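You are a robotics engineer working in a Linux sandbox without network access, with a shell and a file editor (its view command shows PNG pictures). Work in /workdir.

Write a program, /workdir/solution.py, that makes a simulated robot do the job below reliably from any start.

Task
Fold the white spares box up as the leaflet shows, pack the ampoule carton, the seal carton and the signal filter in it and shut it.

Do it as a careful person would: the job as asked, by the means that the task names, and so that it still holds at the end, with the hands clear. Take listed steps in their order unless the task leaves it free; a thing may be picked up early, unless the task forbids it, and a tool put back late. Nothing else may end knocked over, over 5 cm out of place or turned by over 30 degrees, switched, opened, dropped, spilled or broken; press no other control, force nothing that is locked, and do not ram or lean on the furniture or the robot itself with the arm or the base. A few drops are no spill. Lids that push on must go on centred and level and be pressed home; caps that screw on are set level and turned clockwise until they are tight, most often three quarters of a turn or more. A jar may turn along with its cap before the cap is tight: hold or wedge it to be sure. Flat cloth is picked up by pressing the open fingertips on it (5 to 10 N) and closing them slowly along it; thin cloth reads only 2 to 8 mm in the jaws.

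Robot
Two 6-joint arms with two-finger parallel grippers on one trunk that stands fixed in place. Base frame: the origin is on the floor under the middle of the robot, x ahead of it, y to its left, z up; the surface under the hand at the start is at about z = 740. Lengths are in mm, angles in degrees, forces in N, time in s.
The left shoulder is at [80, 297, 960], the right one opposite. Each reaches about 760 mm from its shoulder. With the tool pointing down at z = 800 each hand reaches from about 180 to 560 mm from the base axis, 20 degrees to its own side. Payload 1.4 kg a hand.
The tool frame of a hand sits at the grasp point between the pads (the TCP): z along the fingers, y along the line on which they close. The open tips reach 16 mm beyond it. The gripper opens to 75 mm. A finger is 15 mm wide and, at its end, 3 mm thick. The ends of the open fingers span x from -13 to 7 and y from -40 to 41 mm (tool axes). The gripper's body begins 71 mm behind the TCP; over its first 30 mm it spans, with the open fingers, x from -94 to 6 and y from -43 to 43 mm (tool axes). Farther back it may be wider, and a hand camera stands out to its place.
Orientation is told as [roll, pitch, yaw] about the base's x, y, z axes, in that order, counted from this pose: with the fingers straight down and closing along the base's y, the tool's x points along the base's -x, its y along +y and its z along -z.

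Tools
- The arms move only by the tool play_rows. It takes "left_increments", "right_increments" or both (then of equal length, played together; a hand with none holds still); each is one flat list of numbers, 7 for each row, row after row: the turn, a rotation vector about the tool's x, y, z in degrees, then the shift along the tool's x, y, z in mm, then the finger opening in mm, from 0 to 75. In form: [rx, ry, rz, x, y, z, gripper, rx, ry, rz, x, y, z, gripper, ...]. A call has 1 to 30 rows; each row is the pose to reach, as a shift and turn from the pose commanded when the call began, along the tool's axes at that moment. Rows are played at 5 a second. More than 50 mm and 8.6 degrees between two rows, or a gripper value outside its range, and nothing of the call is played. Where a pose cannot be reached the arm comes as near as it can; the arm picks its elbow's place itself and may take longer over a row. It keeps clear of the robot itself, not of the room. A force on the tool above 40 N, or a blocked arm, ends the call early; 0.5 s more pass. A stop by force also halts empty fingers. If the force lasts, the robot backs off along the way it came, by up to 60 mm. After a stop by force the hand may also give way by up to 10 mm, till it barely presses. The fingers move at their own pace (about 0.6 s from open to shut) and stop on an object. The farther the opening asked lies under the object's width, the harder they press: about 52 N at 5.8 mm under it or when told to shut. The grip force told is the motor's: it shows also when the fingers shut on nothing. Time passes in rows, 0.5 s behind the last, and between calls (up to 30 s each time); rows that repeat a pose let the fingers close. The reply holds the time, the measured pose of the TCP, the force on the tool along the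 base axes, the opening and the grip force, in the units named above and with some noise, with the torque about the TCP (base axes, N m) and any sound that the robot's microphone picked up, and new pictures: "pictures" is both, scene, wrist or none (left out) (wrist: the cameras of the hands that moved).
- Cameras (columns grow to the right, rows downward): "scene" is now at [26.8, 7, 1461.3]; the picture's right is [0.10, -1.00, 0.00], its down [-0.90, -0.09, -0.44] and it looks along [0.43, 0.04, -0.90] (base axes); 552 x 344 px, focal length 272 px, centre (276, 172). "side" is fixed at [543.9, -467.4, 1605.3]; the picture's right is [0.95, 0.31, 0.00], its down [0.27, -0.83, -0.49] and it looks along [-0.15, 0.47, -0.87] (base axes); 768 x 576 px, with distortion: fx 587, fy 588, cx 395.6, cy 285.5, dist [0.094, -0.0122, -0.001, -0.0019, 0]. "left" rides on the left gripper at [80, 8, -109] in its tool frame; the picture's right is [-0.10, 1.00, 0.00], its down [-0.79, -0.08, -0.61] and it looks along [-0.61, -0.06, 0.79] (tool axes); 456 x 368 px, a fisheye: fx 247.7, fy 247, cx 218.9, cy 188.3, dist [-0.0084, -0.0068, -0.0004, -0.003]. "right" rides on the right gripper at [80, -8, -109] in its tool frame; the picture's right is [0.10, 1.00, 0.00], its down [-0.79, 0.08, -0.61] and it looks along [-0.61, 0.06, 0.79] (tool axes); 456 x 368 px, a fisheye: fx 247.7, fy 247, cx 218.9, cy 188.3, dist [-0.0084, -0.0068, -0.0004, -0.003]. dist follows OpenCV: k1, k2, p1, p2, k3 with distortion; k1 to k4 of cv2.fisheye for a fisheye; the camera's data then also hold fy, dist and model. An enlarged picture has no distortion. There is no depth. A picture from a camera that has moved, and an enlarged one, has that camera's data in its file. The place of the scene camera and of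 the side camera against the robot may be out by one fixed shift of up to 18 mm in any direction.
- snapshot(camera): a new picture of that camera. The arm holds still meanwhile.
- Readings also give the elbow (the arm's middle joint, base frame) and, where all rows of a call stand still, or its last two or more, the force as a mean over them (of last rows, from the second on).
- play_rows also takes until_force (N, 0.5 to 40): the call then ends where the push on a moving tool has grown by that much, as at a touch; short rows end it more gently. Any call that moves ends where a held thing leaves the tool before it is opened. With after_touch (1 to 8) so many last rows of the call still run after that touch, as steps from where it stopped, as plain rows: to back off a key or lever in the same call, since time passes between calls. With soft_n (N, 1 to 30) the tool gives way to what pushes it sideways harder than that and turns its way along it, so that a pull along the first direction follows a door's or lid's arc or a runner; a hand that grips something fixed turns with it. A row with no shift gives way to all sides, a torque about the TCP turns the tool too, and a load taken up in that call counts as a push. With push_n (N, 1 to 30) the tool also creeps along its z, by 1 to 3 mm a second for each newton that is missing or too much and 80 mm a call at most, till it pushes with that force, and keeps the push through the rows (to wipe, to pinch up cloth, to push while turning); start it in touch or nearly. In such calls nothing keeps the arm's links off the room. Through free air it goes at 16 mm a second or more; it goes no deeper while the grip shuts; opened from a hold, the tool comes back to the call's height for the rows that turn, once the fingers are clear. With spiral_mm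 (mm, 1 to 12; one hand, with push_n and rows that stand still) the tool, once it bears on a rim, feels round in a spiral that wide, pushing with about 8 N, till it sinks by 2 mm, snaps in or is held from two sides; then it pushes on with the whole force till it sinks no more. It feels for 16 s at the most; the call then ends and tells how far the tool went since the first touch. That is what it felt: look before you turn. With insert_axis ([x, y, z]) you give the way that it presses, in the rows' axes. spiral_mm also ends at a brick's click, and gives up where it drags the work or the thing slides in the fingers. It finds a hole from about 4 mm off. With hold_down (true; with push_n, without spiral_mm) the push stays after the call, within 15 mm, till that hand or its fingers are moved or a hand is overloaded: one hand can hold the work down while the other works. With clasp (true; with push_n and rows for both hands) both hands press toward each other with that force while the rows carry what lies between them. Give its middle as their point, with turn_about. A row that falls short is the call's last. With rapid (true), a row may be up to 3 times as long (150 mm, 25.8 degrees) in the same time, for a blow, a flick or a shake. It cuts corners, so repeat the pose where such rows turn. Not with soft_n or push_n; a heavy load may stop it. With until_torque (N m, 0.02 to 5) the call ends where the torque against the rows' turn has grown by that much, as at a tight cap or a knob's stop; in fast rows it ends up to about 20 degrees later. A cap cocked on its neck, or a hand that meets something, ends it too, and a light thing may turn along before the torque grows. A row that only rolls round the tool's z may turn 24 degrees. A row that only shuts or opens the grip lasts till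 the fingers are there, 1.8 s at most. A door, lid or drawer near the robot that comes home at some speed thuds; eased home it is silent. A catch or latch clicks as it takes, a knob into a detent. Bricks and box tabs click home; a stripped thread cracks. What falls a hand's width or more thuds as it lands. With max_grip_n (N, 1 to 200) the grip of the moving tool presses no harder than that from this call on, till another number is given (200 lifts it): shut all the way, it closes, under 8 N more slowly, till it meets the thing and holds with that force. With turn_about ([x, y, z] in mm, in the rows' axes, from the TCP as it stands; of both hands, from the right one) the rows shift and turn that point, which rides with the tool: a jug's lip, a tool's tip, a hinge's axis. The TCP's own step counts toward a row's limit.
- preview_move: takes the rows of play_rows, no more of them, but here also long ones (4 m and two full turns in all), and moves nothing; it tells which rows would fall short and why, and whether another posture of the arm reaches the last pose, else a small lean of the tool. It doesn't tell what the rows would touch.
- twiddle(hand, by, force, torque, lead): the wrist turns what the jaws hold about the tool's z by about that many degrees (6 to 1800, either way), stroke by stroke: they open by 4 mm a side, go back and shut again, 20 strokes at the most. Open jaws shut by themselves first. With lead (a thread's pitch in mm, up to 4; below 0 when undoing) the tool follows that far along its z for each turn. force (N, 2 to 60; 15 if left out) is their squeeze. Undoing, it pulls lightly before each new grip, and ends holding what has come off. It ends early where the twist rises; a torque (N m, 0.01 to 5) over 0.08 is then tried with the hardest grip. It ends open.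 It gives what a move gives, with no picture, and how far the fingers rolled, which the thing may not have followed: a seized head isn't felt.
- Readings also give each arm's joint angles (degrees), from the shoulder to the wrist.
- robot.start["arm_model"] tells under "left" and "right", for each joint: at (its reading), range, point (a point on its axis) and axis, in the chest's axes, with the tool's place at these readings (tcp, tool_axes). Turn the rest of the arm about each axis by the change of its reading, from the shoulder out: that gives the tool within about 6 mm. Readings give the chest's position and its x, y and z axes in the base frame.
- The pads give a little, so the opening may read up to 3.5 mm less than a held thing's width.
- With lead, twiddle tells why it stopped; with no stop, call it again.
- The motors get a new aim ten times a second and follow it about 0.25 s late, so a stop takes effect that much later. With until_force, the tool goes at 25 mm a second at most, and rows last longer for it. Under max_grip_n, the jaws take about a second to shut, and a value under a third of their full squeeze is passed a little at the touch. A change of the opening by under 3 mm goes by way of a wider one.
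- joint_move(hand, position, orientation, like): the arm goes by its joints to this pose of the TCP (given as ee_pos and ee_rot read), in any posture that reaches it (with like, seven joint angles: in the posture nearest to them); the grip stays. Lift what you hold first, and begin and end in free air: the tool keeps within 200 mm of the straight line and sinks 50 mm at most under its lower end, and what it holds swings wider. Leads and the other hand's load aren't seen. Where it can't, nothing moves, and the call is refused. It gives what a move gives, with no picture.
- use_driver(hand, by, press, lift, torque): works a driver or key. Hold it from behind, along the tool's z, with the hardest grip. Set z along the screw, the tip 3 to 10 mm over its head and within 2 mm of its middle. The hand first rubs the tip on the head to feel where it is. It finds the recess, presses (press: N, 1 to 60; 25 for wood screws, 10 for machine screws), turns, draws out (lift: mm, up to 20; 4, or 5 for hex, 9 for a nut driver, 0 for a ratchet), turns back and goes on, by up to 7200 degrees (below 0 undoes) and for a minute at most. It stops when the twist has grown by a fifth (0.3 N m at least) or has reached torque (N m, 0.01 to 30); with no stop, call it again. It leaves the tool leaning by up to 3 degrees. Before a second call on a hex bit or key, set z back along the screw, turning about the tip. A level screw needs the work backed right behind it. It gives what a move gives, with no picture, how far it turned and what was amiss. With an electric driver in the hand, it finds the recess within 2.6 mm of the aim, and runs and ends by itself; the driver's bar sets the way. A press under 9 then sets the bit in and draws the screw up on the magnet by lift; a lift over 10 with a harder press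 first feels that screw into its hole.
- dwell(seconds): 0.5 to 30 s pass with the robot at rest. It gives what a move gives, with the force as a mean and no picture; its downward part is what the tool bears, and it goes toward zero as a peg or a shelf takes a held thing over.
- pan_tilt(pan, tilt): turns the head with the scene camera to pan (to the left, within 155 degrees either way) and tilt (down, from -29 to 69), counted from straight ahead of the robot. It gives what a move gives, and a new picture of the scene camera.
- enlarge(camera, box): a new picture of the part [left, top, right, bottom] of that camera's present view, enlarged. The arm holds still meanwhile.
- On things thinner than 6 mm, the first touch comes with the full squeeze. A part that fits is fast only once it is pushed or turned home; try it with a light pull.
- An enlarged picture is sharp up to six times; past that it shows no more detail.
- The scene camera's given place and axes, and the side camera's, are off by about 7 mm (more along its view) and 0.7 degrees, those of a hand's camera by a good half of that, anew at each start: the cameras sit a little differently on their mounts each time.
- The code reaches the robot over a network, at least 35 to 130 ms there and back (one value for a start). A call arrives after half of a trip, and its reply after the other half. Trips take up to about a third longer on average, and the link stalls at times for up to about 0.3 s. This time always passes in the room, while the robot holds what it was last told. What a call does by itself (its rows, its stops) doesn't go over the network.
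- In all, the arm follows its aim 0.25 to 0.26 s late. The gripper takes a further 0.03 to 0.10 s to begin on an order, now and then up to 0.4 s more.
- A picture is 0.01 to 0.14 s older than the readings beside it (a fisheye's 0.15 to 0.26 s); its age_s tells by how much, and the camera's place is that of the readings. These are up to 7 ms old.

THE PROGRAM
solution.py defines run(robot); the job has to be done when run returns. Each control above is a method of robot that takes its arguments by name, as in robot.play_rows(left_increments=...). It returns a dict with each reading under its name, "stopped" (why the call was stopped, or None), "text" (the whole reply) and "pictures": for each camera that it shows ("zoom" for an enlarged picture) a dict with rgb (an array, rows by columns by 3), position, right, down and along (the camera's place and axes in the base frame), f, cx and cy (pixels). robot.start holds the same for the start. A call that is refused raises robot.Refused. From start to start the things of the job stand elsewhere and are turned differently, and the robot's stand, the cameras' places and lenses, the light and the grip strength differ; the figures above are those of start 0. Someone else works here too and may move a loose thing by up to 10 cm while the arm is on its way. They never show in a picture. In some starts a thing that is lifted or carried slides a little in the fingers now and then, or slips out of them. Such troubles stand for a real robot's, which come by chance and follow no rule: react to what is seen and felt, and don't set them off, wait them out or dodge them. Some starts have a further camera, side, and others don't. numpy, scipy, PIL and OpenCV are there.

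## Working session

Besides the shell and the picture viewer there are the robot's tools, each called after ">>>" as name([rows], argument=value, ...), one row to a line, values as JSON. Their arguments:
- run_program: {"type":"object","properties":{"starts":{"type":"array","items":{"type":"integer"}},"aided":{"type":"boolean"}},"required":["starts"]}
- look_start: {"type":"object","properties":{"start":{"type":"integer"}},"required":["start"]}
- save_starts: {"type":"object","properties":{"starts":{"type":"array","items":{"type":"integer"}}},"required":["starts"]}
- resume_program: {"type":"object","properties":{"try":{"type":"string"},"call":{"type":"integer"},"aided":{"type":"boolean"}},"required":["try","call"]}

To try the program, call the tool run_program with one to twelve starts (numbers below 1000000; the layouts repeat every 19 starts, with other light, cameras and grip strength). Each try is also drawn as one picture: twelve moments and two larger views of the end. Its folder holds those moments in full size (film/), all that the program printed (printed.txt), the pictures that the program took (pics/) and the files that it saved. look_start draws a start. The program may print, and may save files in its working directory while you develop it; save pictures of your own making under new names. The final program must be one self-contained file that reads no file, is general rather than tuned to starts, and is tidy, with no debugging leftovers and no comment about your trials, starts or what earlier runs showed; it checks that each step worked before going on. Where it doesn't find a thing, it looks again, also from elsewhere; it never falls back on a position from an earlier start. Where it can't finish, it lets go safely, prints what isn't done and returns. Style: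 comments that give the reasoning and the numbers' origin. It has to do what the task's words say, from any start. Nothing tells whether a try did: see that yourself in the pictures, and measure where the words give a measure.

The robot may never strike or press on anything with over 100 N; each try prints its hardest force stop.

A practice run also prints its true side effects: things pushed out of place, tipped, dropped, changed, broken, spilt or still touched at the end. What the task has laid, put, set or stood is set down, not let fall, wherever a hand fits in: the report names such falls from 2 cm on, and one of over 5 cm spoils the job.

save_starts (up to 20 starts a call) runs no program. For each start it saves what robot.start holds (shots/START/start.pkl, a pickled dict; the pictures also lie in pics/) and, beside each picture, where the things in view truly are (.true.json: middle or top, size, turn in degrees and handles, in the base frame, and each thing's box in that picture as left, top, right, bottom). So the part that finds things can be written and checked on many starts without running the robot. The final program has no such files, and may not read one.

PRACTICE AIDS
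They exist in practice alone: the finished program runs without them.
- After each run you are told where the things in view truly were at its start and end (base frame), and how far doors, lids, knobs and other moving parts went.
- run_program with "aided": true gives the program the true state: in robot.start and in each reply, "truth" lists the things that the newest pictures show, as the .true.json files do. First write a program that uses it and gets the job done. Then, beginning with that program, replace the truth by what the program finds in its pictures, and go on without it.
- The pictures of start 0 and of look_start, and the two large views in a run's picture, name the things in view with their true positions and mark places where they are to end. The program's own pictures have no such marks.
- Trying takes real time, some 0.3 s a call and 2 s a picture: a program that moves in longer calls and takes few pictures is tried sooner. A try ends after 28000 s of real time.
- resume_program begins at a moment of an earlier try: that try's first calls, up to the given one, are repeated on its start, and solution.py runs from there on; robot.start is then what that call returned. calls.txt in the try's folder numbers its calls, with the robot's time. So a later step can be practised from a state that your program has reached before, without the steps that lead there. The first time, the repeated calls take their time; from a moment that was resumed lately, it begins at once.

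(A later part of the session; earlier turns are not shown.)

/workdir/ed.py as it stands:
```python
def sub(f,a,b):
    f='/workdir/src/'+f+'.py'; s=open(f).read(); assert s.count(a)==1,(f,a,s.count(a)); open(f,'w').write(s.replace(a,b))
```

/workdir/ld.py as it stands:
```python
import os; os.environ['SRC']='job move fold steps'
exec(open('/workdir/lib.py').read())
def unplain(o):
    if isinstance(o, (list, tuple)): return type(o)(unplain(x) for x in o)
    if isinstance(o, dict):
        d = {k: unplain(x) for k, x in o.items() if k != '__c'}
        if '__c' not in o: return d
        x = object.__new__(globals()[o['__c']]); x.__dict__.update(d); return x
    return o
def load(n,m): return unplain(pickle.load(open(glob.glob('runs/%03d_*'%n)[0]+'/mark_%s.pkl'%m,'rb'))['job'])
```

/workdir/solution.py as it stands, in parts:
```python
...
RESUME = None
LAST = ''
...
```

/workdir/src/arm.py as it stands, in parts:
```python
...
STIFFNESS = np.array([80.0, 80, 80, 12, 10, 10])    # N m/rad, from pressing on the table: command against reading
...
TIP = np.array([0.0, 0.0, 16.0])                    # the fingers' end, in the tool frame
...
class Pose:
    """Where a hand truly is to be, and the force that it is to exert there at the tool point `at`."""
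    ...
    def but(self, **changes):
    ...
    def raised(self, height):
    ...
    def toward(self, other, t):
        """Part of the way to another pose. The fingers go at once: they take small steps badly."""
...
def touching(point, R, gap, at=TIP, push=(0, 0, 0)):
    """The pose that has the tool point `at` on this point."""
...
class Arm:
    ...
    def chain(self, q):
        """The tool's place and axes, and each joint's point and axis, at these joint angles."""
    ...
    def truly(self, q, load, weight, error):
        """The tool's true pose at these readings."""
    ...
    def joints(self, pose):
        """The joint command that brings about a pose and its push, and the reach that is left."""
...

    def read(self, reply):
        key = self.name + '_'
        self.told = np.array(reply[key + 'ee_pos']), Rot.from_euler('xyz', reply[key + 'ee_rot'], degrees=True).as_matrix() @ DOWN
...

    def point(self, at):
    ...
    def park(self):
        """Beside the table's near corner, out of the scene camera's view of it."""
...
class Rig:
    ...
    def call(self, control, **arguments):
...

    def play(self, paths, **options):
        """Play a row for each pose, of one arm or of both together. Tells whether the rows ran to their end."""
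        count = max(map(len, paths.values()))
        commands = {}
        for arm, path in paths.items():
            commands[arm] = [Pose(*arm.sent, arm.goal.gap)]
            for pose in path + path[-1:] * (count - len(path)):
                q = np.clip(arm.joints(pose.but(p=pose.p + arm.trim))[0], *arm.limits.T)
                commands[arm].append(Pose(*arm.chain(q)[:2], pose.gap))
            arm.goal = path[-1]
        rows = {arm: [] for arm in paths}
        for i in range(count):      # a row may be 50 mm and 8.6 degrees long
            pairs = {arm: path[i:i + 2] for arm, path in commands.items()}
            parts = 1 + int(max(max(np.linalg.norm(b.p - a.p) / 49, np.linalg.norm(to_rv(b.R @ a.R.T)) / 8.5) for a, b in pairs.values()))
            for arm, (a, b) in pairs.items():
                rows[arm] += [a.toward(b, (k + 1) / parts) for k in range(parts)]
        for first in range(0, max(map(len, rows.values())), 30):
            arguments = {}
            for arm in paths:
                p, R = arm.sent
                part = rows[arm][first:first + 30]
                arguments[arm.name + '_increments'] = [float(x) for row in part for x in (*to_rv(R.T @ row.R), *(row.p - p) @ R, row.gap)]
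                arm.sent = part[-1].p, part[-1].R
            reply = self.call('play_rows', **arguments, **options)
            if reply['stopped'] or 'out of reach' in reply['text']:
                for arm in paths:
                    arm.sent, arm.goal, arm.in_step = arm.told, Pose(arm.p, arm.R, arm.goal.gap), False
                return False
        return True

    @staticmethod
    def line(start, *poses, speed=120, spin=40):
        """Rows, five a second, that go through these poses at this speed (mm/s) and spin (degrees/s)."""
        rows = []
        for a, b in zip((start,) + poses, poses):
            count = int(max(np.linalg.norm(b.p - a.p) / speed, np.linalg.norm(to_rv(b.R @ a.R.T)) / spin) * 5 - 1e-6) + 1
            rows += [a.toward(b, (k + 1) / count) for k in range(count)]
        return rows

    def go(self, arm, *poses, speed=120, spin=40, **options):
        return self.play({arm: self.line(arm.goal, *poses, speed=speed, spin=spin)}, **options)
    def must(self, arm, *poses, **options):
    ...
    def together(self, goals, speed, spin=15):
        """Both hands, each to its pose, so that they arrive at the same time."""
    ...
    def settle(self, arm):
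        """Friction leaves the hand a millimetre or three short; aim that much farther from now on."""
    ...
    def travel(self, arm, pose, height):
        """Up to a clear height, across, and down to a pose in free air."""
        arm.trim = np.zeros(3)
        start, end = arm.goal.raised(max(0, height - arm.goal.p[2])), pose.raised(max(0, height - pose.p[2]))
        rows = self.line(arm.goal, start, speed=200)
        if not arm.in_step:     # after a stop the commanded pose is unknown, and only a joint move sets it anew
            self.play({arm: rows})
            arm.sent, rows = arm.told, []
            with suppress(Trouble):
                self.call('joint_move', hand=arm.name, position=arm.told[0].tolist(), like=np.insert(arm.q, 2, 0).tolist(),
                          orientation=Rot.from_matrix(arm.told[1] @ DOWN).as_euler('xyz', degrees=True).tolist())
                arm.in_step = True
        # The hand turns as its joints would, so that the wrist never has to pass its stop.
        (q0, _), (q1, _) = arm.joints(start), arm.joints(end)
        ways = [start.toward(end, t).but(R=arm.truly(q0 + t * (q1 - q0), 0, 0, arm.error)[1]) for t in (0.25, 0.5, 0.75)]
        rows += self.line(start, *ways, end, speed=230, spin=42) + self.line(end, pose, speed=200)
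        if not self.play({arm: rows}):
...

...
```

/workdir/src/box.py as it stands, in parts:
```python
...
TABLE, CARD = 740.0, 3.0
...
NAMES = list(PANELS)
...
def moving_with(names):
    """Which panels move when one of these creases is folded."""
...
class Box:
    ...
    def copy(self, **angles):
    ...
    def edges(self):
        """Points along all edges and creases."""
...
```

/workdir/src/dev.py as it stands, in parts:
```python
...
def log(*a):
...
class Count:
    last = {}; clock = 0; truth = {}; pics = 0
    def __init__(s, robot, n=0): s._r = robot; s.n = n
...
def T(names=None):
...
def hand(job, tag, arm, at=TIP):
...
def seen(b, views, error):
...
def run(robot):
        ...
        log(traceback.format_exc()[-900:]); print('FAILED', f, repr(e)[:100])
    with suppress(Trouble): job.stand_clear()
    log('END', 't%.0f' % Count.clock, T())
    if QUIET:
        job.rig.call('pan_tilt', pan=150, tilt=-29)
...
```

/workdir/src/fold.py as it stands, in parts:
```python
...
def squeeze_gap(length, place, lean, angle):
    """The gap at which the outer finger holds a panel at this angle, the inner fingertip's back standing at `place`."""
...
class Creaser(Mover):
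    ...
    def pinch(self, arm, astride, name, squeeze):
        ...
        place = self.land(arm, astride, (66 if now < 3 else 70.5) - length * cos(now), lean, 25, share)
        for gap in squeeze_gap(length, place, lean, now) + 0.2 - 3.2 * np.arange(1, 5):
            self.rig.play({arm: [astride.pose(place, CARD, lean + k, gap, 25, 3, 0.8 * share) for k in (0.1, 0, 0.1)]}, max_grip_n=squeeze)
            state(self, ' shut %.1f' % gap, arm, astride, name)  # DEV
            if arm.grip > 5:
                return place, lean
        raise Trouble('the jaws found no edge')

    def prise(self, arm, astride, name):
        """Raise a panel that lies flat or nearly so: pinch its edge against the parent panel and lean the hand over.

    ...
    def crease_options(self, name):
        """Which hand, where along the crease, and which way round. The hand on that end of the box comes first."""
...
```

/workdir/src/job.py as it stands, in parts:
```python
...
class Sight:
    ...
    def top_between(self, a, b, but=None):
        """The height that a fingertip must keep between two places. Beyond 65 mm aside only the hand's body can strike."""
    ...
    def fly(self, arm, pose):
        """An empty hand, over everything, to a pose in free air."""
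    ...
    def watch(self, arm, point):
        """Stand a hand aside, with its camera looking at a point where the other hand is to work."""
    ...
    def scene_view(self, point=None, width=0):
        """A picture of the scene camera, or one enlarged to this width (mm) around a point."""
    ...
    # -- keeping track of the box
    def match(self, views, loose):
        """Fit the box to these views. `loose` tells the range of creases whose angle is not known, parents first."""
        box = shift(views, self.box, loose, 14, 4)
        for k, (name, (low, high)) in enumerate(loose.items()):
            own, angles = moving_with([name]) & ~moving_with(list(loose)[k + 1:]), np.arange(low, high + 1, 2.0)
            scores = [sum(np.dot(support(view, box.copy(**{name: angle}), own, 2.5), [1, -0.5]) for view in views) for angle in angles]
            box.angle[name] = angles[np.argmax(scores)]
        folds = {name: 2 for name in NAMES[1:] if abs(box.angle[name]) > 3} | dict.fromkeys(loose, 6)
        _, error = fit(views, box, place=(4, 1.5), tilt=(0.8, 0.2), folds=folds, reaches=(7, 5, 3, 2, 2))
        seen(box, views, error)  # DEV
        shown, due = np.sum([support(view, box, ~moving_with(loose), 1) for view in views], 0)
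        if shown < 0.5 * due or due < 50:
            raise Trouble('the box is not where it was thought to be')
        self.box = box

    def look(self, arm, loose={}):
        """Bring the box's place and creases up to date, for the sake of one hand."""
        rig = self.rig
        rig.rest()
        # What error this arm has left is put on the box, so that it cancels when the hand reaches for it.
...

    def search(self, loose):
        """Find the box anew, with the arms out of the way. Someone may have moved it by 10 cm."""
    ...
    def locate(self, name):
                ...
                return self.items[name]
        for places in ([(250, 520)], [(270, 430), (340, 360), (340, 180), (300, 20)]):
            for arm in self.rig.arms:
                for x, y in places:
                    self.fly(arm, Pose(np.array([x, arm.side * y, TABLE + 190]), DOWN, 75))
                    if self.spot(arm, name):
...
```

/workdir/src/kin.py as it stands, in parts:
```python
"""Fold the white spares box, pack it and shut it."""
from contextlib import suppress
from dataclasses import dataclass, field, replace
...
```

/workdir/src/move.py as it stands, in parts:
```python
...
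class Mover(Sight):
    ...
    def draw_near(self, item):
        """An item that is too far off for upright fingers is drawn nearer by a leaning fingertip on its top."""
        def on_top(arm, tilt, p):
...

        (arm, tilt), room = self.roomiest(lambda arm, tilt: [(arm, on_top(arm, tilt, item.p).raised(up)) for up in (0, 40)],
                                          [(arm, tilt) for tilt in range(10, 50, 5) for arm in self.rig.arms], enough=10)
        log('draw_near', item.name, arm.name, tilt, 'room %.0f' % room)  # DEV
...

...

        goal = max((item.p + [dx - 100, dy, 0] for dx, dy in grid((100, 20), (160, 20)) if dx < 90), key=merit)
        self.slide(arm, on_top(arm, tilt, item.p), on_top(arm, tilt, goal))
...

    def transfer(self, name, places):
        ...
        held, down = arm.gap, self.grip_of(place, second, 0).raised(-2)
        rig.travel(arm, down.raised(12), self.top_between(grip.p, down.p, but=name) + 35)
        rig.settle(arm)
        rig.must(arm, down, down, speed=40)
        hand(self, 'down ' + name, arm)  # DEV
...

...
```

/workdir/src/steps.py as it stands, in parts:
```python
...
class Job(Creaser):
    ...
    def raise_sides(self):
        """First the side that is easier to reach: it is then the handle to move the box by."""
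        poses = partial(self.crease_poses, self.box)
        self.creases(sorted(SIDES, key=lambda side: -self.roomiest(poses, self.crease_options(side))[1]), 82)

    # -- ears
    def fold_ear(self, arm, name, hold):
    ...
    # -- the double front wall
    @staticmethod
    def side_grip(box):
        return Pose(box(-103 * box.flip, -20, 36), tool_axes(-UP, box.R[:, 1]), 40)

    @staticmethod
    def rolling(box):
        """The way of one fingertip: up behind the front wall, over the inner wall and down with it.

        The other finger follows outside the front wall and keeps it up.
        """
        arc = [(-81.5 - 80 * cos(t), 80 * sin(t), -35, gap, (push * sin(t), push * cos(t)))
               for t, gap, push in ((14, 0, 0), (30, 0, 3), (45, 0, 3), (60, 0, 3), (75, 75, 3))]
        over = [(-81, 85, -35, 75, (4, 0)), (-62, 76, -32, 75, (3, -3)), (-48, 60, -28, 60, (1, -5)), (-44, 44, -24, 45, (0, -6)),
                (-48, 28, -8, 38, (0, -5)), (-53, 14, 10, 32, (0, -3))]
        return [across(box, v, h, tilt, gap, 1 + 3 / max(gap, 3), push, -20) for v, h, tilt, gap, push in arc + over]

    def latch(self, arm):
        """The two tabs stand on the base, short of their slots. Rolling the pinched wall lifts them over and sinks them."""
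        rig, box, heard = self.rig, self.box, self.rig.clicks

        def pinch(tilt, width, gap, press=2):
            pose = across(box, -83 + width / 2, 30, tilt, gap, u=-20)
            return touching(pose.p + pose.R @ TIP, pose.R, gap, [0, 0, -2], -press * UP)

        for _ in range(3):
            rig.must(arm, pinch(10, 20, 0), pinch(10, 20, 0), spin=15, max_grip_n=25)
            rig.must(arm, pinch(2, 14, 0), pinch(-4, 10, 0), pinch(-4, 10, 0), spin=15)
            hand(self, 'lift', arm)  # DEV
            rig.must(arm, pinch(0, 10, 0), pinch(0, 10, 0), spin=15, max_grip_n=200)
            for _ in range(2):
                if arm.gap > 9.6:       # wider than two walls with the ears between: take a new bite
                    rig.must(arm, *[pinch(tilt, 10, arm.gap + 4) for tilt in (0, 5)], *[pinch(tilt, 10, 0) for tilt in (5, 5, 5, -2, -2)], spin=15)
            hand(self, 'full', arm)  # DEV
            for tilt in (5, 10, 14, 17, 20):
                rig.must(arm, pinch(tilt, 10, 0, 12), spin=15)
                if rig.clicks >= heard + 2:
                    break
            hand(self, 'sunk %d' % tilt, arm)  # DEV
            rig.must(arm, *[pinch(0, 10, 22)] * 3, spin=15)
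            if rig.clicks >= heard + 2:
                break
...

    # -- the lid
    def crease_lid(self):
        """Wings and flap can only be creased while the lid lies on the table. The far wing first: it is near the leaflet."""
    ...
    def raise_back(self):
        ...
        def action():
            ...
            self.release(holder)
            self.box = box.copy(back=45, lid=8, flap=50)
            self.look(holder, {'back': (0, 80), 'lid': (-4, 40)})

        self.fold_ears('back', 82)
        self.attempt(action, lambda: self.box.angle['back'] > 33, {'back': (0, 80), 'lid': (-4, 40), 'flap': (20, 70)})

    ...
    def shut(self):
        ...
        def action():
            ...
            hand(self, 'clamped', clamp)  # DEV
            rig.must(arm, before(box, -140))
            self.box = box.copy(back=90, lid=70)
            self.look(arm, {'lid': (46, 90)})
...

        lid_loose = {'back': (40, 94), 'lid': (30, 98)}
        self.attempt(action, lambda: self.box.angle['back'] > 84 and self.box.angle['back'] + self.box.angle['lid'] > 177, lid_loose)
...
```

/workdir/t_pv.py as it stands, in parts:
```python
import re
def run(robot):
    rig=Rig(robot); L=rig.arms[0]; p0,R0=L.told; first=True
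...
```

```bash
cd /workdir && cat > e1.py <<'EOF'
from ed import sub
sub('kin','from contextlib import suppress','import re\nfrom contextlib import suppress')
s=open('src/arm.py').read()
a=s.index('    def play(self, paths'); b=s.index('    @staticmethod\n    def line')
s=s[:a]+'''    def play(self, paths, **options):
        """Play a row for each pose, of one arm or of both together. Tells whether the rows ran to their end."""
        count = max(map(len, paths.values()))
        ahead = {arm: [arm.command(pose) for pose in path + path[-1:] * (count - len(path))] for arm, path in paths.items()}
        for arm, path in paths.items():
            arm.goal = path[-1]
        slips = 0
        while all(ahead.values()):
            ahead = self.in_rows(ahead)
            arguments, played = {}, 30
            for arm, rows in ahead.items():
                p, R = arm.sent
                arguments[arm.name + '_increments'] = [float(x) for row in rows[:30] for x in (*to_rv(R.T @ row.R), *(row.p - p) @ R, row.gap)]
                arm.sent = rows[:30][-1].p, rows[:30][-1].R
            reply = self.call('play_rows', **arguments, **options)
            if reply['stopped'] or 'out of reach' in reply['text']:
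                short = max(np.linalg.norm(arm.sent[0] - arm.pulled_to()[0]) for arm in paths)
                for arm in paths:
                    arm.sent, arm.in_step = arm.pulled_to(), False
                # Card that only brushes both pads counts as held, and its going stops the call. The rest is then played on.
                slip = re.search(r'row (\\d+).*left the tool', reply['text'])
                if slip and slips < 4:
                    played, slips = int(slip[1]) - 1, slips + 1
                elif reply['stopped'] or short > 12:
                    for arm in paths:
                        arm.goal = Pose(arm.p, arm.R, arm.goal.gap)
                    return False
            else: Count.misses += [np.linalg.norm(arm.sent[0] - arm.pulled_to()[0]) for arm in paths if arm.in_step]  # DEV
            ahead = {arm: rows[played:] for arm, rows in ahead.items()}
        return True

    @staticmethod
    def in_rows(commands):
        """The same commands with more between them where need be: a row may be 50 mm and 8.6 degrees long."""
        rows = {arm: [] for arm in commands}
        for step in zip(*commands.values()):
            starts = [rows[arm][-1] if rows[arm] else Pose(*arm.sent, 0) for arm in commands]
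            parts = 1 + int(max(max(np.linalg.norm(b.p - a.p) / 49, np.linalg.norm(to_rv(b.R @ a.R.T)) / 8.5) for a, b in zip(starts, step)))
            for arm, a, b in zip(commands, starts, step):
                rows[arm] += [a.toward(b, (k + 1) / parts) for k in range(parts)]
        return rows

'''+s[b:]
open('src/arm.py','w').write(s)
sub('arm','''    def read(self, reply):
''','''    def command(self, pose):
        """The pose to ask for, in the robot's own reckoning."""
        q = np.clip(self.joints(pose.but(p=pose.p + self.trim))[0], *(self.limits + [2, -2]).T)
        return Pose(*self.chain(q)[:2], pose.gap)

    def pulled_to(self):
        """The commanded pose as the motors' torque betrays it."""
        return self.chain(self.q - np.degrees(self.load / STIFFNESS))[:2]

    def eased(self, pose):
        """High up or far out the hand cannot point straight down. This leans it outward, as far as it must."""
        axis = unit(np.cross(pose.p - self.points[0], UP))
        for lean in range(0, 40, 4):
            leaning = pose.but(R=rv(lean * axis) @ pose.R)
            q, spare = self.joints(leaning)
            if q[3] < self.limits[3, 1] - 6 and spare > 5:
                return leaning
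        return pose

    def read(self, reply):
''')
sub('arm','''        start, end = arm.goal.raised(max(0, height - arm.goal.p[2])), pose.raised(max(0, height - pose.p[2]))
''','''        start, end = [arm.eased(end.raised(max(0, height - end.p[2]))) for end in (arm.goal, pose)]
''')
sub('arm','''            arm.sent, rows = arm.told, []
            with suppress(Trouble):
''','''            rows = []
            with suppress(Trouble):
                told = arm.told
''')
sub('arm','''position=arm.told[0].tolist()''','''position=told[0].tolist()''')
sub('arm','''Rot.from_matrix(arm.told[1] @ DOWN)''','''Rot.from_matrix(told[1] @ DOWN)''')
sub('arm','''                arm.in_step = True
''','''                arm.sent, arm.in_step = told, True
''')
sub('arm','''        ways = [start.toward(end, t).but(R=arm.truly(q0 + t * (q1 - q0), 0, 0, arm.error)[1]) for t in (0.25, 0.5, 0.75)]
''','''        ways = [arm.eased(start.toward(end, t).but(R=arm.truly(q0 + t * (q1 - q0), 0, 0, arm.error)[1])) for t in (0.25, 0.5, 0.75)]
''')
sub('dev',"last = {}; clock = 0;","misses = []; last = {}; clock = 0;")
sub('dev',"    log('END', 't%.0f' % Count.clock, T())","    log('END', 't%.0f' % Count.clock, T(), 'est', np.percentile(Count.misses or [0], [50, 90, 100]))")
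# pinch
sub('fold','''        for gap in squeeze_gap(length, place, lean, now) + 0.2 - 3.2 * np.arange(1, 5):
''','''        # A step ends at most 4 mm past the edge; with more, the limit on the squeeze makes it waver and the edge slips.
        for gap in min(71.5, squeeze_gap(length, place, lean, now) + 2) - 3.2 * np.arange(6):
''')
sub('fold','''            if arm.grip > 5:
                return place, lean
        raise Trouble('the jaws found no edge')
''','''            if arm.grip > 5:
                return place, lean
        if now < 30:        # a steeper panel gives way instead
            raise Trouble('the jaws found no edge')
        return place, lean
''')
sub('steps',"self.crease_options(side))[1]), 82)","self.crease_options(side))[1]), 89)")
sub('steps','''        """First the side that is easier to reach: it is then the handle to move the box by."""
''','''        """First the side that is easier to reach: it is then the handle to move the box by.

        They must rest upright. On a side that leans out the ears stick up, and the inner wall cannot pass them.
        """
''')
s=open('src/steps.py').read()
a=s.index('    @staticmethod\n    def rolling'); b=s.index('    # -- the lid\n')
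s=s[:a]+'''    @staticmethod
    def rolling(box):
        """The way of one fingertip: up behind the front wall, over the inner wall and down with it.

        The other finger follows on the outside of the front wall and keeps it up. The pushes are what a crease takes.
        """
        arc = [(-81.5 - 80 * cos(t), 80 * sin(t), tilt, gap, (push * sin(t), push * cos(t)))
               for t, tilt, gap, push in ((14, -35, 0, 0), (30, -35, 0, 3), (45, -35, 0, 3), (60, -40, 0, 3), (75, -50, 55, 3))]
        over = [(-81, 86, -55, 55, (5, 0)), (-62, 80, -52, 48, (6, -3)), (-48, 65, -40, 43, (6, -6)), (-44, 45, -22, 39.5, (3, -8)),
                (-48, 28, -8, 35, (1, -7)), (-54, 15, 10, 30, (0, -4))]
        return [across(box, v, h, tilt, gap, 1 + 3 / max(gap, 3), push, -20) for v, h, tilt, gap, push in arc + over]

    def latch(self, arm):
        """The two tabs stand on the base, short of their slots. Rolling the pinched wall lifts them over and sinks them."""
        rig, box, heard = self.rig, self.box, self.rig.clicks

        def pinch(tilt, width, gap, press=2):
            pose = across(box, -83 + width / 2, 30, tilt, gap, u=-20)
            return touching(pose.p + pose.R @ TIP, pose.R, gap, [0, 0, -2], -press * UP)

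        for _ in range(3):
            rig.must(arm, pinch(10, 20, 0), pinch(10, 20, 0), spin=15, max_grip_n=25)
            rig.must(arm, pinch(2, 14, 0), pinch(-4, 10, 0), pinch(-4, 10, 0), spin=15)
            hand(self, 'lift', arm)  # DEV
            if arm.gap < 6:     # less than two walls
                raise Trouble('the inner wall got away')
            rig.must(arm, pinch(0, 10, 0), pinch(0, 10, 0), spin=15, max_grip_n=200)
            for _ in range(2):
                if arm.gap > 9.6:       # wider than two walls with the ears between: take a new bite
                    rig.must(arm, *[pinch(tilt, 10, arm.gap + 4) for tilt in (0, 5)], *[pinch(tilt, 10, 0) for tilt in (5, 5, 5, -2, -2)], spin=15)
            hand(self, 'full', arm)  # DEV
            for tilt in (5, 10, 14, 17, 20):
                rig.must(arm, pinch(tilt, 10, 0, 12), spin=15)
                if rig.clicks >= heard + 2:
                    break
            hand(self, 'sunk %d' % tilt, arm)  # DEV
            rig.must(arm, *[pinch(0, 10, 22)] * 3, spin=15)
            if rig.clicks >= heard + 2:
                break
        rig.must(arm, across(box, -76, 80, 0, 22, u=-20))

    def roll_front(self):
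        rig, (arm, helper), heard = self.rig, self.hands, self.rig.clicks

        def holding(box):
            return across(box, 30, CARD, 30, 0, push=(0, -20), u=-20)

        def action():
            self.arrange(lambda box: [(helper, self.side_grip(box)), (helper, holding(box)), (arm, across(box, -215, 10, -35, 0, u=-20))]
                         + [(arm, pose) for pose in self.rolling(box)[5::5]], at_home=True)
            self.park(helper)
            self.fly(arm, across(self.box, -215, 40, -35, 0, u=-20))
            self.look(arm, loose)
            # The other hand lifts the box by a side, so that a fingertip gets under the wall.
            box, grip = self.box, self.side_grip(self.box)
            rig.must(arm, across(box, -215, 10, -35, 0, u=-20))
            self.fly(helper, grip.raised(50))
            rig.must(helper, grip, grip.but(gap=0))
            rig.must(helper, grip.but(gap=0).raised(40))
            hand(self, 'lifted', helper)  # DEV
            rig.must(arm, across(box, -160, 8, -35, 0, u=-20))
            rig.must(helper, grip.but(gap=0).raised(3), grip.raised(3), grip.raised(70))
            self.press(helper, holding(box))
            self.look(arm, loose or {'front': (0, 20)})
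            *path, down, last = self.rolling(self.box)
            loose.update(front=(30, 100))
            self.box = self.box.copy(front=50, top=30, inner=45)        # about as it springs back unless it latches
            for part in (path[:6], path[6:8], path[8:]):  # DEV
                rig.must(arm, *part, speed=60); hand(self, 'roll', arm, down.at / down.gap * arm.gap * [0, 1, 0] + TIP)  # DEV
            path = []  # DEV
            rig.must(arm, *path, down, down, speed=60)
            for more in (6, 12):        # the ears may have to be wedged aside
                hand(self, 'rolled', arm, down.at)  # DEV
                if arm.point(down.at)[2] < TABLE + 34:
                    break
                rig.must(arm, *[down.but(push=down.push - more * UP)] * 3)
            self.release(helper)
            self.watch(helper, self.box(0, -30, 0))
            rig.must(arm, last, speed=60)
            hand(self, 'last', arm, last.at)  # DEV
            self.latch(arm)
            if rig.clicks == heard:
                raise Trouble('the tabs did not click home')
            self.box = self.box.copy(front=90, top=82, inner=98)
            self.look(arm, loose)

        loose = {}
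        self.attempt(action, lambda: rig.clicks > heard and self.box.angle['front'] > 84, loose)

'''+s[b:]
open('src/steps.py','w').write(s)
# carrying
sub('move','''        rig.travel(arm, down.raised(12), self.top_between(grip.p, down.p, but=name) + 35)
        rig.settle(arm)
''','''        height = self.top_between(grip.p, down.p, but=name) + 35
        try:
            rig.travel(arm, down.raised(12), height)
        except Trouble:     # it must not be let go up here
            place, down = item, grip.but(gap=0).raised(-2)
            rig.travel(arm, down.raised(12), height)
        if arm.gap < held - 8:
            raise Trouble('the %s slipped out' % name)
        rig.settle(arm)
''')
sub('job','''([(250, 520)], [(270, 430), (340, 360), (340, 180), (300, 20)])''','''([(250, 520)], [(230, 430), (350, 360), (230, 230), (350, 180), (230, 40)])''')
sub('job','''self.fly(arm, Pose(np.array([x, arm.side * y, TABLE + 190]), DOWN, 75))''','''self.fly(arm, arm.eased(Pose(np.array([x, arm.side * y, max(TABLE + 190, self.top_between(*[np.array([x, arm.side * y, 0])] * 2) + 50)]), DOWN, 75)))''')
sub('job','''                    self.fly(arm, arm.eased(Pose(np.array([x, arm.side * y, max(TABLE + 190, self.top_between(*[np.array([x, arm.side * y, 0])] * 2) + 50)]), DOWN, 75)))
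''','''                    p = np.array([x, arm.side * y, TABLE + 190.0])
                    self.fly(arm, arm.eased(Pose(p, DOWN, 75).raised(max(0, self.top_between(p, p) + 50 - p[2]))))
''')
sub('move','''        """An item that is too far off for upright fingers is drawn nearer by a leaning fingertip on its top."""''','''        """An item that upright fingers have no room at is drawn to a better place by a leaning fingertip on its top."""''')
sub('move','''for tilt in range(10, 50, 5) for arm''','''for tilt in (*range(10, 50, 5), 0, -10, -20) for arm''')
sub('move','''(item.p + [dx - 100, dy, 0] for dx, dy in grid((100, 20), (160, 20)) if dx < 90)''','''(item.p + [dx - 40, dy, 0] for dx, dy in grid((160, 20), (160, 20)))''')
EOF
python3 e1.py && ./mk && cat sv2.py | head -30
```

```text
exec(open('/workdir/ld.py').read())
def V(d):
    v=object.__new__(View); v.__dict__.update({k:(x.copy() if hasattr(x,'copy') else x) for k,x in d.items()})
    blue=v.rgb[...,2].astype(np.float32); v.level=np.log(blue+0.1*np.percentile(blue,90)+1).astype(np.float32); return v
def survey(n):
    out,rig=pickle.load(open('runs/052_start%d/sv.pkl'%n,'rb'))
    return {k:(V(x) if k!='truth' else x) for k,x in out.items()},unplain(rig)
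NS=[19,21,3,23,28,10,30,17,37]
```

```bash
cd /workdir && cat > e1.py <<'EOF'
from ed import sub
sub('steps','''        self.attempt(action, lambda: rig.clicks > heard and self.box.angle['front'] > 84, loose)
''','''        self.attempt(action, lambda: rig.clicks > heard and self.box.angle['front'] > 84, loose)
        self.box = self.box.copy(top=82, inner=98)
''')
sub('dev','''        skip, d = RESUME[0], pickle.loads(base64.b64decode(RESUME[1]))
''','''        skip, d = min([(r[0], pickle.loads(base64.b64decode(r[1]))) for r in RESUME], key=lambda r: abs(r[1]['t'] - robot.start['clock']))
''')
sub('dev',"if f == LAST: break","if f in LAST.split(','): break")
s=open('mk').read()
s=s.replace("res='RESUME = None\\n'","res=[]").replace("res='RESUME = (%r, %r)\\n'%(stg[0] if stg else m,base64.b64encode(b).decode());","res.append((stg[0] if stg else m,base64.b64encode(b).decode()));").replace("+res+","+'RESUME = %r\\n'%res+")
open('mk','w').write(s)
EOF
python3 e1.py && ./mk 53/28:roll_front 53/16:roll_front 53/19:pack LAST=roll_front
```

```text
try runs/053_start28 call 510
try runs/053_start16 call 348
try runs/053_start19 call 654
```

>>> resume_program(try="runs/053_start19", call=654, aided=true)

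```text
start 19: the program ran to its end; ended at 1147 s after 81 calls; force stops 2, the hardest at 40 N; side effects: none; picture: runs/054_start19/film.png
truly, at the start (base frame, mm): white spares box middle [404.0, 127.0, 741.0], turned -171.0 degrees; ampoule carton middle [305.0, -240.0, 750.0], turned 169.0 degrees; white spares box inside top [404.0, 125.0, 743.0], turned -171.0 degrees; seal carton middle [448.0, -326.0, 750.0], turned 103.0 degrees; signal filter middle [331.0, 407.0, 750.0], turned -118.0 degrees; white spares box right lid wing middle [320.0, -97.0, 741.0], turned to 0.0 degrees (shut 90.0, open 0.0); white spares box right side middle [279.0, 108.0, 741.0], turned to 0.0 degrees (shut 90.0, open 0.0); white spares box right front ear middle [264.0, 215.0, 741.0], turned to -0.0 degrees (shut 90.0, open 0.0); white spares box right back ear middle [295.0, 4.0, 741.0], turned to 0.0 degrees (shut 90.0, open 0.0); white spares box front wall middle [388.0, 232.0, 741.0], turned to -0.0 degrees (shut 90.0, open 0.0); white spares box wall top middle [384.0, 259.0, 741.0], turned to -0.0 degrees (shut 90.0, open 0.0); white spares box inner wall middle [380.0, 285.0, 741.0], turned to 0.0 degrees (shut 90.0, open 0.0); white spares box lid middle [434.0, -77.0, 741.0], turned to 0.0 degrees (shut 90.0, open 0.0); white spares box back wall middle [419.0, 22.0, 741.0], turned to -0.0 degrees (shut 90.0, open 0.0); white spares box lid flap middle [448.0, -172.0, 741.0], turned to 0.0 degrees (shut 90.0, open 0.0); white spares box left side middle [528.0, 146.0, 741.0], turned to 0.0 degrees (shut 90.0, open 0.0)
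truly, at the end (base frame, mm): white spares box middle [359.0, 75.0, 741.0], turned -177.0 degrees; ampoule carton middle [318.0, 43.0, 753.0], turned -178.0 degrees; white spares box inside top [360.0, 73.0, 743.0], turned -177.0 degrees; seal carton middle [411.0, 40.0, 753.0], turned -177.0 degrees; signal filter middle [354.0, 110.0, 753.0], turned -177.0 degrees; white spares box right front ear middle [283.0, 150.0, 766.0], turned to 89.6 degrees (shut 90.0, open 0.0); white spares box wall top middle [356.0, 153.0, 790.0], turned to 80.1 degrees (shut 90.0, open 0.0); white spares box front wall middle [356.0, 157.0, 766.0], turned to 89.5 degrees (shut 90.0, open 0.0); white spares box inner wall middle [356.0, 149.0, 767.0], turned to 98.9 degrees (shut 90.0, open 0.0); white spares box left front ear middle [428.0, 157.0, 766.0], turned to 89.6 degrees (shut 90.0, open 0.0)
truly, parts that move: white spares box right lid wing turns from 90 (shut) to 0 (open) degrees: 0 at the start, 0 to 168.4 on the way, 94.3 at the end; white spares box right side turns from 90 (shut) to 0 (open) degrees: 0 at the start, 0 to 141.7 on the way, 89.1 at the end; white spares box right front ear turns from 90 (shut) to 0 (open) degrees: -0 at the start, -11.2 to 159.4 on the way, 89.6 at the end; white spares box right back ear turns from 90 (shut) to 0 (open) degrees: 0 at the start, -11.4 to 160.1 on the way, 95.5 at the end; white spares box front wall turns from 90 (shut) to 0 (open) degrees: -0 at the start, -4.1 to 91.6 on the way, 89.5 at the end; white spares box wall top turns from 90 (shut) to 0 (open) degrees: -0 at the start, -0.2 to 96.8 on the way, 80.1 at the end; white spares box inner wall turns from 90 (shut) to 0 (open) degrees: 0 at the start, 0 to 109.3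 on the way, 98.9 at the end; white spares box lid turns from 90 (shut) to 0 (open) degrees: 0 at the start, -0.4 to 63.9 on the way, 36.7 at the end
```

>>> resume_program(try="runs/053_start28", call=510, aided=true)

```text
start 28: the program ran to its end; ended at 1052 s after 164 calls; force stops 1, the hardest at 40 N; side effects: none; picture: runs/055_start28/film.png
truly, at the start (base frame, mm): white spares box middle [421.0, -63.0, 741.0], turned -18.0 degrees; ampoule carton middle [474.0, -328.0, 750.0], turned -164.0 degrees; white spares box inside top [422.0, -61.0, 743.0], turned -18.0 degrees; seal carton middle [460.0, -421.0, 750.0], turned 178.0 degrees; signal filter middle [467.0, 362.0, 750.0], turned 145.0 degrees; white spares box left back ear middle [334.0, 75.0, 741.0], turned to 0.0 degrees (shut 90.0, open 0.0); white spares box left side middle [301.0, -25.0, 741.0], turned to 0.0 degrees (shut 90.0, open 0.0); white spares box left lid wing middle [375.0, 171.0, 741.0], turned to 0.0 degrees (shut 90.0, open 0.0); white spares box left front ear middle [269.0, -127.0, 741.0], turned to -0.0 degrees (shut 90.0, open 0.0); white spares box back wall middle [453.0, 38.0, 741.0], turned to -0.0 degrees (shut 90.0, open 0.0); white spares box lid middle [484.0, 133.0, 741.0], turned to 0.0 degrees (shut 90.0, open 0.0); white spares box front wall middle [389.0, -164.0, 741.0], turned to -0.0 degrees (shut 90.0, open 0.0); white spares box wall top middle [381.0, -190.0, 741.0], turned to -0.0 degrees (shut 90.0, open 0.0); white spares box inner wall middle [373.0, -216.0, 741.0], turned to -0.0 degrees (shut 90.0, open 0.0); white spares box lid flap middle [513.0, 225.0, 741.0], turned to 0.0 degrees (shut 90.0, open 0.0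); white spares box right back ear middle [573.0, -1.0, 741.0], turned to 0.0 degrees (shut 90.0, open 0.0)
truly, at the end (base frame, mm): white spares box middle [364.0, -57.0, 741.0], turned 0.0 degrees; ampoule carton middle [338.0, -378.0, 750.0], turned -178.0 degrees; white spares box inside top [365.0, -55.0, 743.0], turned 0.0 degrees; seal carton middle [460.0, -421.0, 750.0], turned 178.0 degrees; signal filter middle [467.0, 362.0, 750.0], turned 145.0 degrees; white spares box lid flap middle [366.0, 245.0, 742.0], turned to 0.3 degrees (shut 90.0, open 0.0); white spares box inner wall middle [364.0, -157.0, 812.0], turned to 1.9 degrees (shut 90.0, open 0.0); white spares box wall top middle [364.0, -163.0, 786.0], turned to 43.2 degrees (shut 90.0, open 0.0); white spares box left lid wing middle [250.0, 153.0, 742.0], turned to 0.2 degrees (shut 90.0, open 0.0); white spares box left front ear middle [287.0, -134.0, 770.0], turned to 91.4 degrees (shut 90.0, open 0.0); white spares box front wall middle [364.0, -152.0, 762.0], turned to 58.1 degrees (shut 90.0, open 0.0); white spares box lid middle [366.0, 149.0, 741.0], turned to 0.0 degrees (shut 90.0, open 0.0)
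truly, parts that move: white spares box left back ear turns from 90 (shut) to 0 (open) degrees: 0 at the start, -14.9 to 160.1 on the way, 93.7 at the end; white spares box left side turns from 90 (shut) to 0 (open) degrees: 0 at the start, 0 to 143.4 on the way, 79.4 at the end; white spares box left lid wing turns from 90 (shut) to 0 (open) degrees: 0 at the start, 0 to 0.3 on the way, 0.2 at the end; white spares box left front ear turns from 90 (shut) to 0 (open) degrees: -0 at the start, -14.7 to 159.7 on the way, 91.4 at the end; white spares box back wall turns from 90 (shut) to 0 (open) degrees: -0 at the start, -3.4 to 2.3 on the way, 0 at the end; white spares box lid turns from 90 (shut) to 0 (open) degrees: 0 at the start, -0.2 to 2.6 on the way, 0 at the end; white spares box front wall turns from 90 (shut) to 0 (open) degrees: -0 at the start, -9.4 to 101.9 on the way, 58.1 at the end; white spares box wall top turns from 90 (shut) to 0 (open) degrees: -0 at the start, -0.3 to 77.2 on the way, 43.2 at the end
FAILED roll_front Trouble('the inner wall got away')
```

```bash
cd /workdir && W=200 ./l3 55 28 | sed -E 's/ [0-9]+\/[0-9]+//g' | head -42; tail -n1 runs/055_start28/log.txt; echo ====; W=220 ./l3 54 19 | sed -E 's/ [0-9]+\/[0-9]+//g; s/fw=(89|9.) top=8. iw=(9.|10.) //g;  s/w-=9. w\+=9. //' | grep -v "  item" | tail -n 42
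```

```text
arrange () fine False fits -14 target [375. -70.] 0.0 score 14
move_box left ['side-', -20, 1] room 30
  look1 [358.8 -29.   -0. ] y5.0 s+=78   TRUE s+=77 | 348 -28 742 y5 t0
  look2 [373.7 -67.6   0.1] y0.8 s+=78   TRUE s+=77 | 363 -67 742 y1 t0
  look3 [374.9 -64.   -0. ] y0.7 s+=77   TRUE s+=77 | 363 -67 742 y1 t0
lifted l t822 [-104.6  -17.    51.2] F [-2.4  4.8 -2. ] g 2.1 59.8 s+=77 | 360 -66 759 y0 t8
  look4 [369.9 -47.4  -0.7] y1.5 fw=4 s+=78   TRUE s+=77 fw=3 top=2 iw=2 | 357 -50 741 y2 t0
roll r t835 [-20.2 -75.8  92.5] F [ 0.2 -1.6  0.2] g 55.2 0.2 s+=77 fw=70 top=41 iw=7 | 357 -50 741 y2 t0
roll r t837 [-20.4 -44.3  72.2] F [-1.  -4.4  4.9] g 43.7 1.4 s-=76 s+=76 fe-=125 fe+=123 fw=96 top=45 iw=8 | 357 -50 741 y2 t0
roll r t838 [-20.  -38.8  58.3] F [-0.6 -5.8 11.4] g 39.7 1.0 s-=73 s+=72 fe-=141 fe+=143 fw=102 top=56 iw=11 | 357 -50 741 y2 t0
rolled r t839 [-20.9 -39.1  56.7] F [-1.8 -5.5 18.8] g 34.8 0.0 s-=72 s+=73 fe-=145 fe+=144 fw=102 top=57 iw=12 | 357 -50 741 y2 t0
rolled r t840 [-21.2 -38.4  56.4] F [-2.  -4.9 24.6] g 34.9 1.2 s-=73 s+=74 fe-=146 fe+=145 fw=102 top=58 iw=12 | 357 -50 741 y2 t0
last r t849 [-20.6 -39.7  55.1] F [-2.9 -0.9 22.9] g 29.7 0.1 s-=75 s+=76 fe-=151 fe+=151 fw=101 top=62 iw=12 | 357 -50 741 y2 t0
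lift r t852 [-16.3 -50.5  54.7] F [-0.6  0.1 22.7] g 0.0 35.5 s-=76 s+=76 fe-=151 fe+=151 fw=100 top=64 iw=11 | 360 -58 741 y1 t0
TROUBLE the inner wall got away s-=76 s+=76 fe-=151 fe+=151 fw=100 top=64 iw=11 | 360 -58 741 y1 t0
  look5 [372.1 -35.8  -0.4] y0.3 fw=58 top=32 iw=47 s-=75 s+=77   TRUE fw=58 top=36 iw=2 | 360 -36 741 y0 t0
  look6 [373.2 -32.1   0.6] y0.4 fw=56 top=34 iw=50 s-=74 s+=77   TRUE s-=75 s+=75 fw=58 top=36 iw=2 | 360 -36 741 y0 t0
lifted l t877 [-104.7  -19.3   53.2] F [-0.7 -0.6 -1.9] g 2.0 60.1 s+=75 fw=52 top=36 iw=2 | 358 -31 758 y0 t7
  look7 [374.  -28.9   0.3] y0.2 fw=35 top=33 iw=49 s-=70 s+=77   TRUE s+=77 fw=52 top=36 iw=2 | 361 -33 741 y0 t0
roll r t891 [-20.3 -74.6  94.8] F [ 3.3 -0.5  0.2] g 54.9 0.0 s+=77 fw=76 top=38 iw=2 | 361 -33 741 y0 t0
roll r t892 [-22.8 -47.2  66.9] F [-1.8 -4.6  4.4] g 43.1 1.7 s-=79 s+=77 fe-=122 fe+=117 fw=95 top=54 iw=6 | 361 -33 741 y0 t0
roll r t893 [-22.3 -46.7  58.6] F [-1.4 -9.  17. ] g 39.2 0.1 s-=78 s+=78 fe-=126 fe+=124 fw=96 top=62 iw=10 | 361 -33 741 y0 t0
rolled r t894 [-23.5 -47.9  56.8] F [-3.2 -7.6 20.7] g 34.8 0.1 s-=78 s+=79 fe-=127 fe+=125 fw=96 top=63 iw=11 | 361 -33 741 y0 t0
rolled r t896 [-23.1 -47.3  56.2] F [-2.3 -6.6 25. ] g 34.7 0.2 s-=79 fe-=128 fe+=126 fw=95 top=64 iw=12 | 361 -33 741 y0 t0
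last r t904 [-22.8 -48.5  53.4] F [-3.3 -1.8 21.1] g 29.8 0.0 fe-=131 fe+=130 fw=94 top=71 iw=12 | 361 -33 741 y0 t0
lift r t907 [-17.6 -55.1  52. ] F [ 2.7 -0.2 20.3] g 0.0 31.5 fe-=128 fe+=128 fw=92 top=77 iw=11 | 363 -39 741 y1 t0
TROUBLE the inner wall got away fe-=128 fe+=128 fw=92 top=77 iw=11 | 363 -39 741 y1 t0
  look8 [374.8 -28.4  -0.7] y-0.5 fw=62 top=31 iw=46 s-=69 s+=79   TRUE top=43 iw=2 | 363 -29 741 y0 t0
  look9 [376.  -24.8   0.6] y-0.3 fw=61 top=31 iw=46 s-=68 s+=79   TRUE s+=79 fw=58 top=43 iw=2 | 363 -29 741 y0 t0
lifted l t932 [-101.9  -20.    55. ] F [ 0.5  0.4 -0.8] g 2.1 59.4 s+=78 fw=52 top=43 iw=2 | 362 -24 757 y0 t7
  look10 [377.6 -23.1   0.3] y-0.5 fw=60 top=32 iw=47 s-=68 s+=79   TRUE s+=78 fw=51 top=43 iw=2 | 364 -27 741 y0 t0
roll r t946 [-19.7 -74.   93.9] F [ 2.6 -1.4  0.1] g 55.1 0.0 s+=78 fw=71 top=45 iw=2 | 364 -27 741 y0 t0
roll r t947 [-20.5 -43.3  78.9] F [-2.1 -6.6 11.3] g 42.8 0.1 s-=74 s+=78 fe-=128 fe+=142 fw=98 top=41 iw=2 | 364 -27 741 y0 t0
roll r t948 [-20.9 -39.1  64.8] F [-2.9 -6.7 14.4] g 39.2 0.0 s-=72 s+=77 fe-=130 fe+=150 fw=99 top=56 iw=3 | 364 -27 741 y0 t0
rolled r t949 [-20.6 -39.9  57.6] F [-1.6 -5.8 17.5] g 35.4 0.0 s-=75 s+=77 fe-=136 fe+=150 fw=99 top=60 iw=8 | 364 -27 741 y0 t0
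rolled r t950 [-19.9 -38.7  56.9] F [-0.8 -3.5 24. ] g 35.5 0.7 s-=76 s+=77 fe-=138 fe+=149 fw=99 top=62 iw=9 | 364 -27 741 y0 t0
last r t959 [-20.3 -42.6  54.5] F [-2.9 -1.9 19.5] g 30.2 0.0 s-=78 s+=78 fe-=143 fe+=144 fw=98 top=67 iw=8 | 365 -26 741 y0 t0
lift r t962 [-16.6 -50.9  54.3] F [-1.  -0.2 20.2] g 0.2 26.6 s-=79 s+=79 fe-=144 fe+=144 fw=97 top=69 iw=8 | 366 -33 741 y-1 t0
TROUBLE the inner wall got away s-=79 s+=79 fe-=144 fe+=144 fw=97 top=69 iw=8 | 366 -33 741 y-1 t0
  look11 [379.6 -17.7  -0.7] y-1.2 fw=62 top=30 iw=45 s-=68 s+=79   TRUE top=43 iw=2 | 367 -19 741 y-1 t0
arrange () fine True fits 17 target [375. -70.] 0.0 score 14
move_box right ['side+', -20, -1] room 11
END t1051 fe-=91 fw=58 top=43 iw=2 | 364 -57 741 y0 t0 est [ 9.5 26.2 46.7]
====
grip ampoule carton r t1047 [ 23.6 446.8   3.9] F [-1.   0.   0.1] g 46.5 30.0 bw=45 lid=20 fl=56 | 362 71 741 y-178 t0
down ampoule carton r t1053 [41.1 27.5  6.1] F [-1.1  0.5  1.5] g 46.5 29.5 bw=45 lid=20 w+=94 | 362 71 741 y-178 t0
grip seal carton r t1070 [-76.8 448.5   1.6] F [ 0.8 -0.5  0.1] g 40.5 29.6 bw=45 lid=20 fl=56 | 362 71 741 y-178 t0
down seal carton r t1077 [-50.7  33.1   7.3] F [ 1.4  0.9 -0.2] g 40.5 29.4 bw=45 lid=20 w-=92 | 362 71 741 y-178 t0
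TROUBLE the seal carton is not where it was put bw=45 lid=20 w-=92 | 362 71 741 y-178 t0
  look1 [372.3  74.5  -0.4] y-178.9 bw=43 lid=22 fl=55   TRUE fl=56 | 362 71 741 y-178 t0
grip signal filter l t1098 [  18.1 -336.8    4. ] F [1.6 0.4 0.7] g 29.5 30.8 bw=45 fl=56 | 362 71 741 y-178 t0
down signal filter l t1102 [  1.1 -34.9   6.1] F [ 1.9 -0.7  2.5] g 29.5 30.4 bw=45 lid=20 | 362 71 741 y-178 t0
MARK shut 710 1108.6
  look2 [373.1  69.4   1.3] y-178.9 bw=43 lid=22 fl=55   TRUE bw=45 lid=20 | 362 71 741 y-178 t0
clamped r t1127 [-0.2 59.1 51.1] F [-2.8  1.3  2.2] g 59.8 0.3 bw=91 lid=63 w-=92 fl=56 | 360 64 741 y-178 t0
  look3 [370.8  67.8  -0.2] y-178.4 bw=90 lid=64 fl=56   TRUE bw=91 lid=63 w-=92 fl=56 | 360 65 741 y-178 t0
TROUBLE the box is not where it was thought to be bw=91 lid=63 w-=92 fl=56 | 360 65 741 y-178 t0
  look4 [371.9  80.   -0.2] y-177.8 bw=95 lid=92? fl=55   TRUE | 359 75 741 y-177 t0
MARK end 735 1146.5
END t1146 | 359 75 741 y-177 t0 est [11.3 28.9 74.4]
```

```bash
cd /workdir && python3 mont.py 'runs/054_start19/fit00[34].jpg' 1 0.7; grep -E "look[34]" runs/054_start19/log.txt | cut -c1-90
```

```text
  look3 77/154 42/88 200/269 [370.8  67.8  -0.2] y-178.4 fw=91 top=86 iw=102 bw=90 lid=64 
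  look4 253/331 [371.9  80.   -0.2] y-177.8 fw=92 top=86 iw=102 bw=95 lid=92? fl=55 s-=93 
```

View /workdir/pics/a.png

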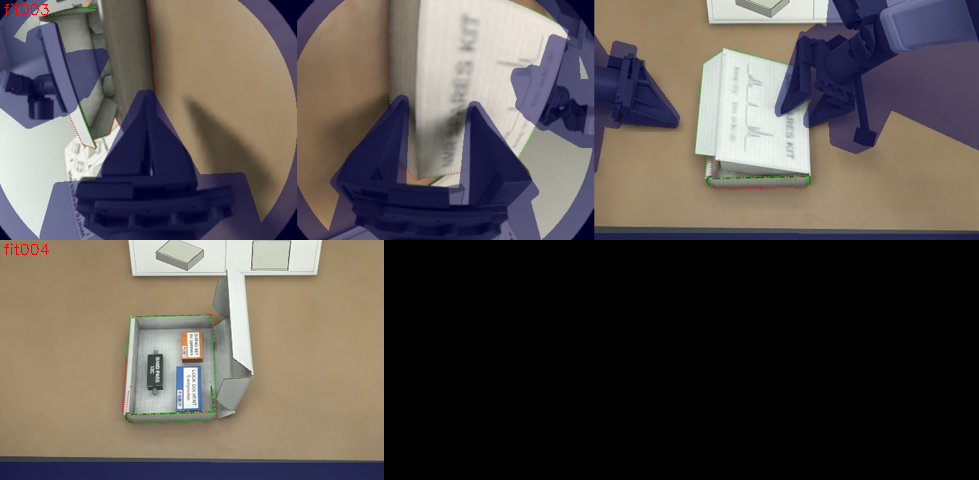

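```bash
cd /workdir && cat > e1.py <<'EOF'
from ed import sub
sub('arm','''                short = max(np.linalg.norm(arm.sent[0] - arm.pulled_to()[0]) for arm in paths)
                for arm in paths:
                    arm.sent, arm.in_step = arm.pulled_to(), False
''','''                short = max(np.linalg.norm(arm.sent[0] - arm.told[0]) for arm in paths)
                for arm in paths:
                    arm.sent, arm.in_step = arm.told, False
''')
sub('arm','''            else: Count.misses += [np.linalg.norm(arm.sent[0] - arm.pulled_to()[0]) for arm in paths if arm.in_step]  # DEV
''','')
sub('arm','''    def pulled_to(self):
        """The commanded pose as the motors' torque betrays it."""
        return self.chain(self.q - np.degrees(self.load / STIFFNESS))[:2]

''','')
sub('arm','''            rows = []
            with suppress(Trouble):
                told = arm.told
''','''            log('  resync', arm.name, arm.sent[0] - arm.told[0])  # DEV
            arm.sent, rows = arm.told, []
            with suppress(Trouble):
''')
sub('arm','''position=told[0].tolist()''','''position=arm.told[0].tolist()''')
sub('arm','''Rot.from_matrix(told[1] @ DOWN)''','''Rot.from_matrix(arm.told[1] @ DOWN)''')
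sub('arm','''                arm.sent, arm.in_step = told, True
''','''                arm.in_step = True
''')
sub('dev',", 'est', np.percentile(Count.misses or [0], [50, 90, 100]))",")")
sub('dev',"    with suppress(Trouble): job.stand_clear()\n","    with suppress(Trouble): job.stand_clear()\n    if job.box: job.scene_view(job.box(0, 0, 30), 420)\n")
s=open('src/job.py').read()
a=s.index('    def match(self'); b=s.index('    def look(self')
s=s[:a]+'''    def match(self, views, loose):
        """Fit the box to these views. `loose` tells the range of each crease whose angle is not known."""
        box = shift(views, self.box, loose, 14, 4)
        # Back wall and lid are searched together: the wall alone shows too few edges.
        for names in [list(loose)] if 'back' in loose else [[name] for name in loose]:
            def score(angles):
                trial = box.copy(**dict(zip(names, angles)))
                return sum(np.dot(support(view, trial, moving_with(names), 2.5), [1, -0.5]) for view in views)

            box.angle.update(zip(names, max(product(*[np.arange(loose[name][0], loose[name][1] + 1, 2.0 * len(names)) for name in names]), key=score)))
        folds = {name: 2 for name in NAMES[1:] if abs(box.angle[name]) > 3} | dict.fromkeys(loose, 6)
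        _, error = fit(views, box, place=(4, 1.5), tilt=(0.8, 0.2), folds=folds, reaches=(7, 5, 3, 2, 2))
        seen(box, views, error)  # DEV
        counts = [np.sum([support(view, box, only, 1) for view in views], 0) for only in (None, ~moving_with(loose))]
        if not any(due > 50 and shown > 0.5 * due for shown, due in counts):
            raise Trouble('the box is not where it was thought to be')
        self.box = box

'''+s[b:]
open('src/job.py','w').write(s)
sub('steps',"{'back': (0, 80), 'lid': (-4, 40), 'flap': (20, 70)})","{'back': (0, 80), 'lid': (-4, 40)})")
sub('steps',"self.box = box.copy(back=45, lid=8, flap=50)","self.box = box.copy(back=45, lid=15)")
sub('steps',"lid_loose = {'back': (40, 94), 'lid': (30, 98)}","lid_loose = {'back': (34, 90), 'lid': (8, 96)}")
sub('steps',"""            rig.must(arm, before(box, -140))
            self.box = box.copy(back=90, lid=70)""","""            rig.must(arm, before(box, -140))
            self.box = box.copy(back=90, lid=66)""")
sub('steps',"self.crease_options(side))[1]), 89)","self.crease_options(side))[1]), 90)")
EOF
python3 e1.py && ./mk QUIET=1
```

```text
(no output)
```

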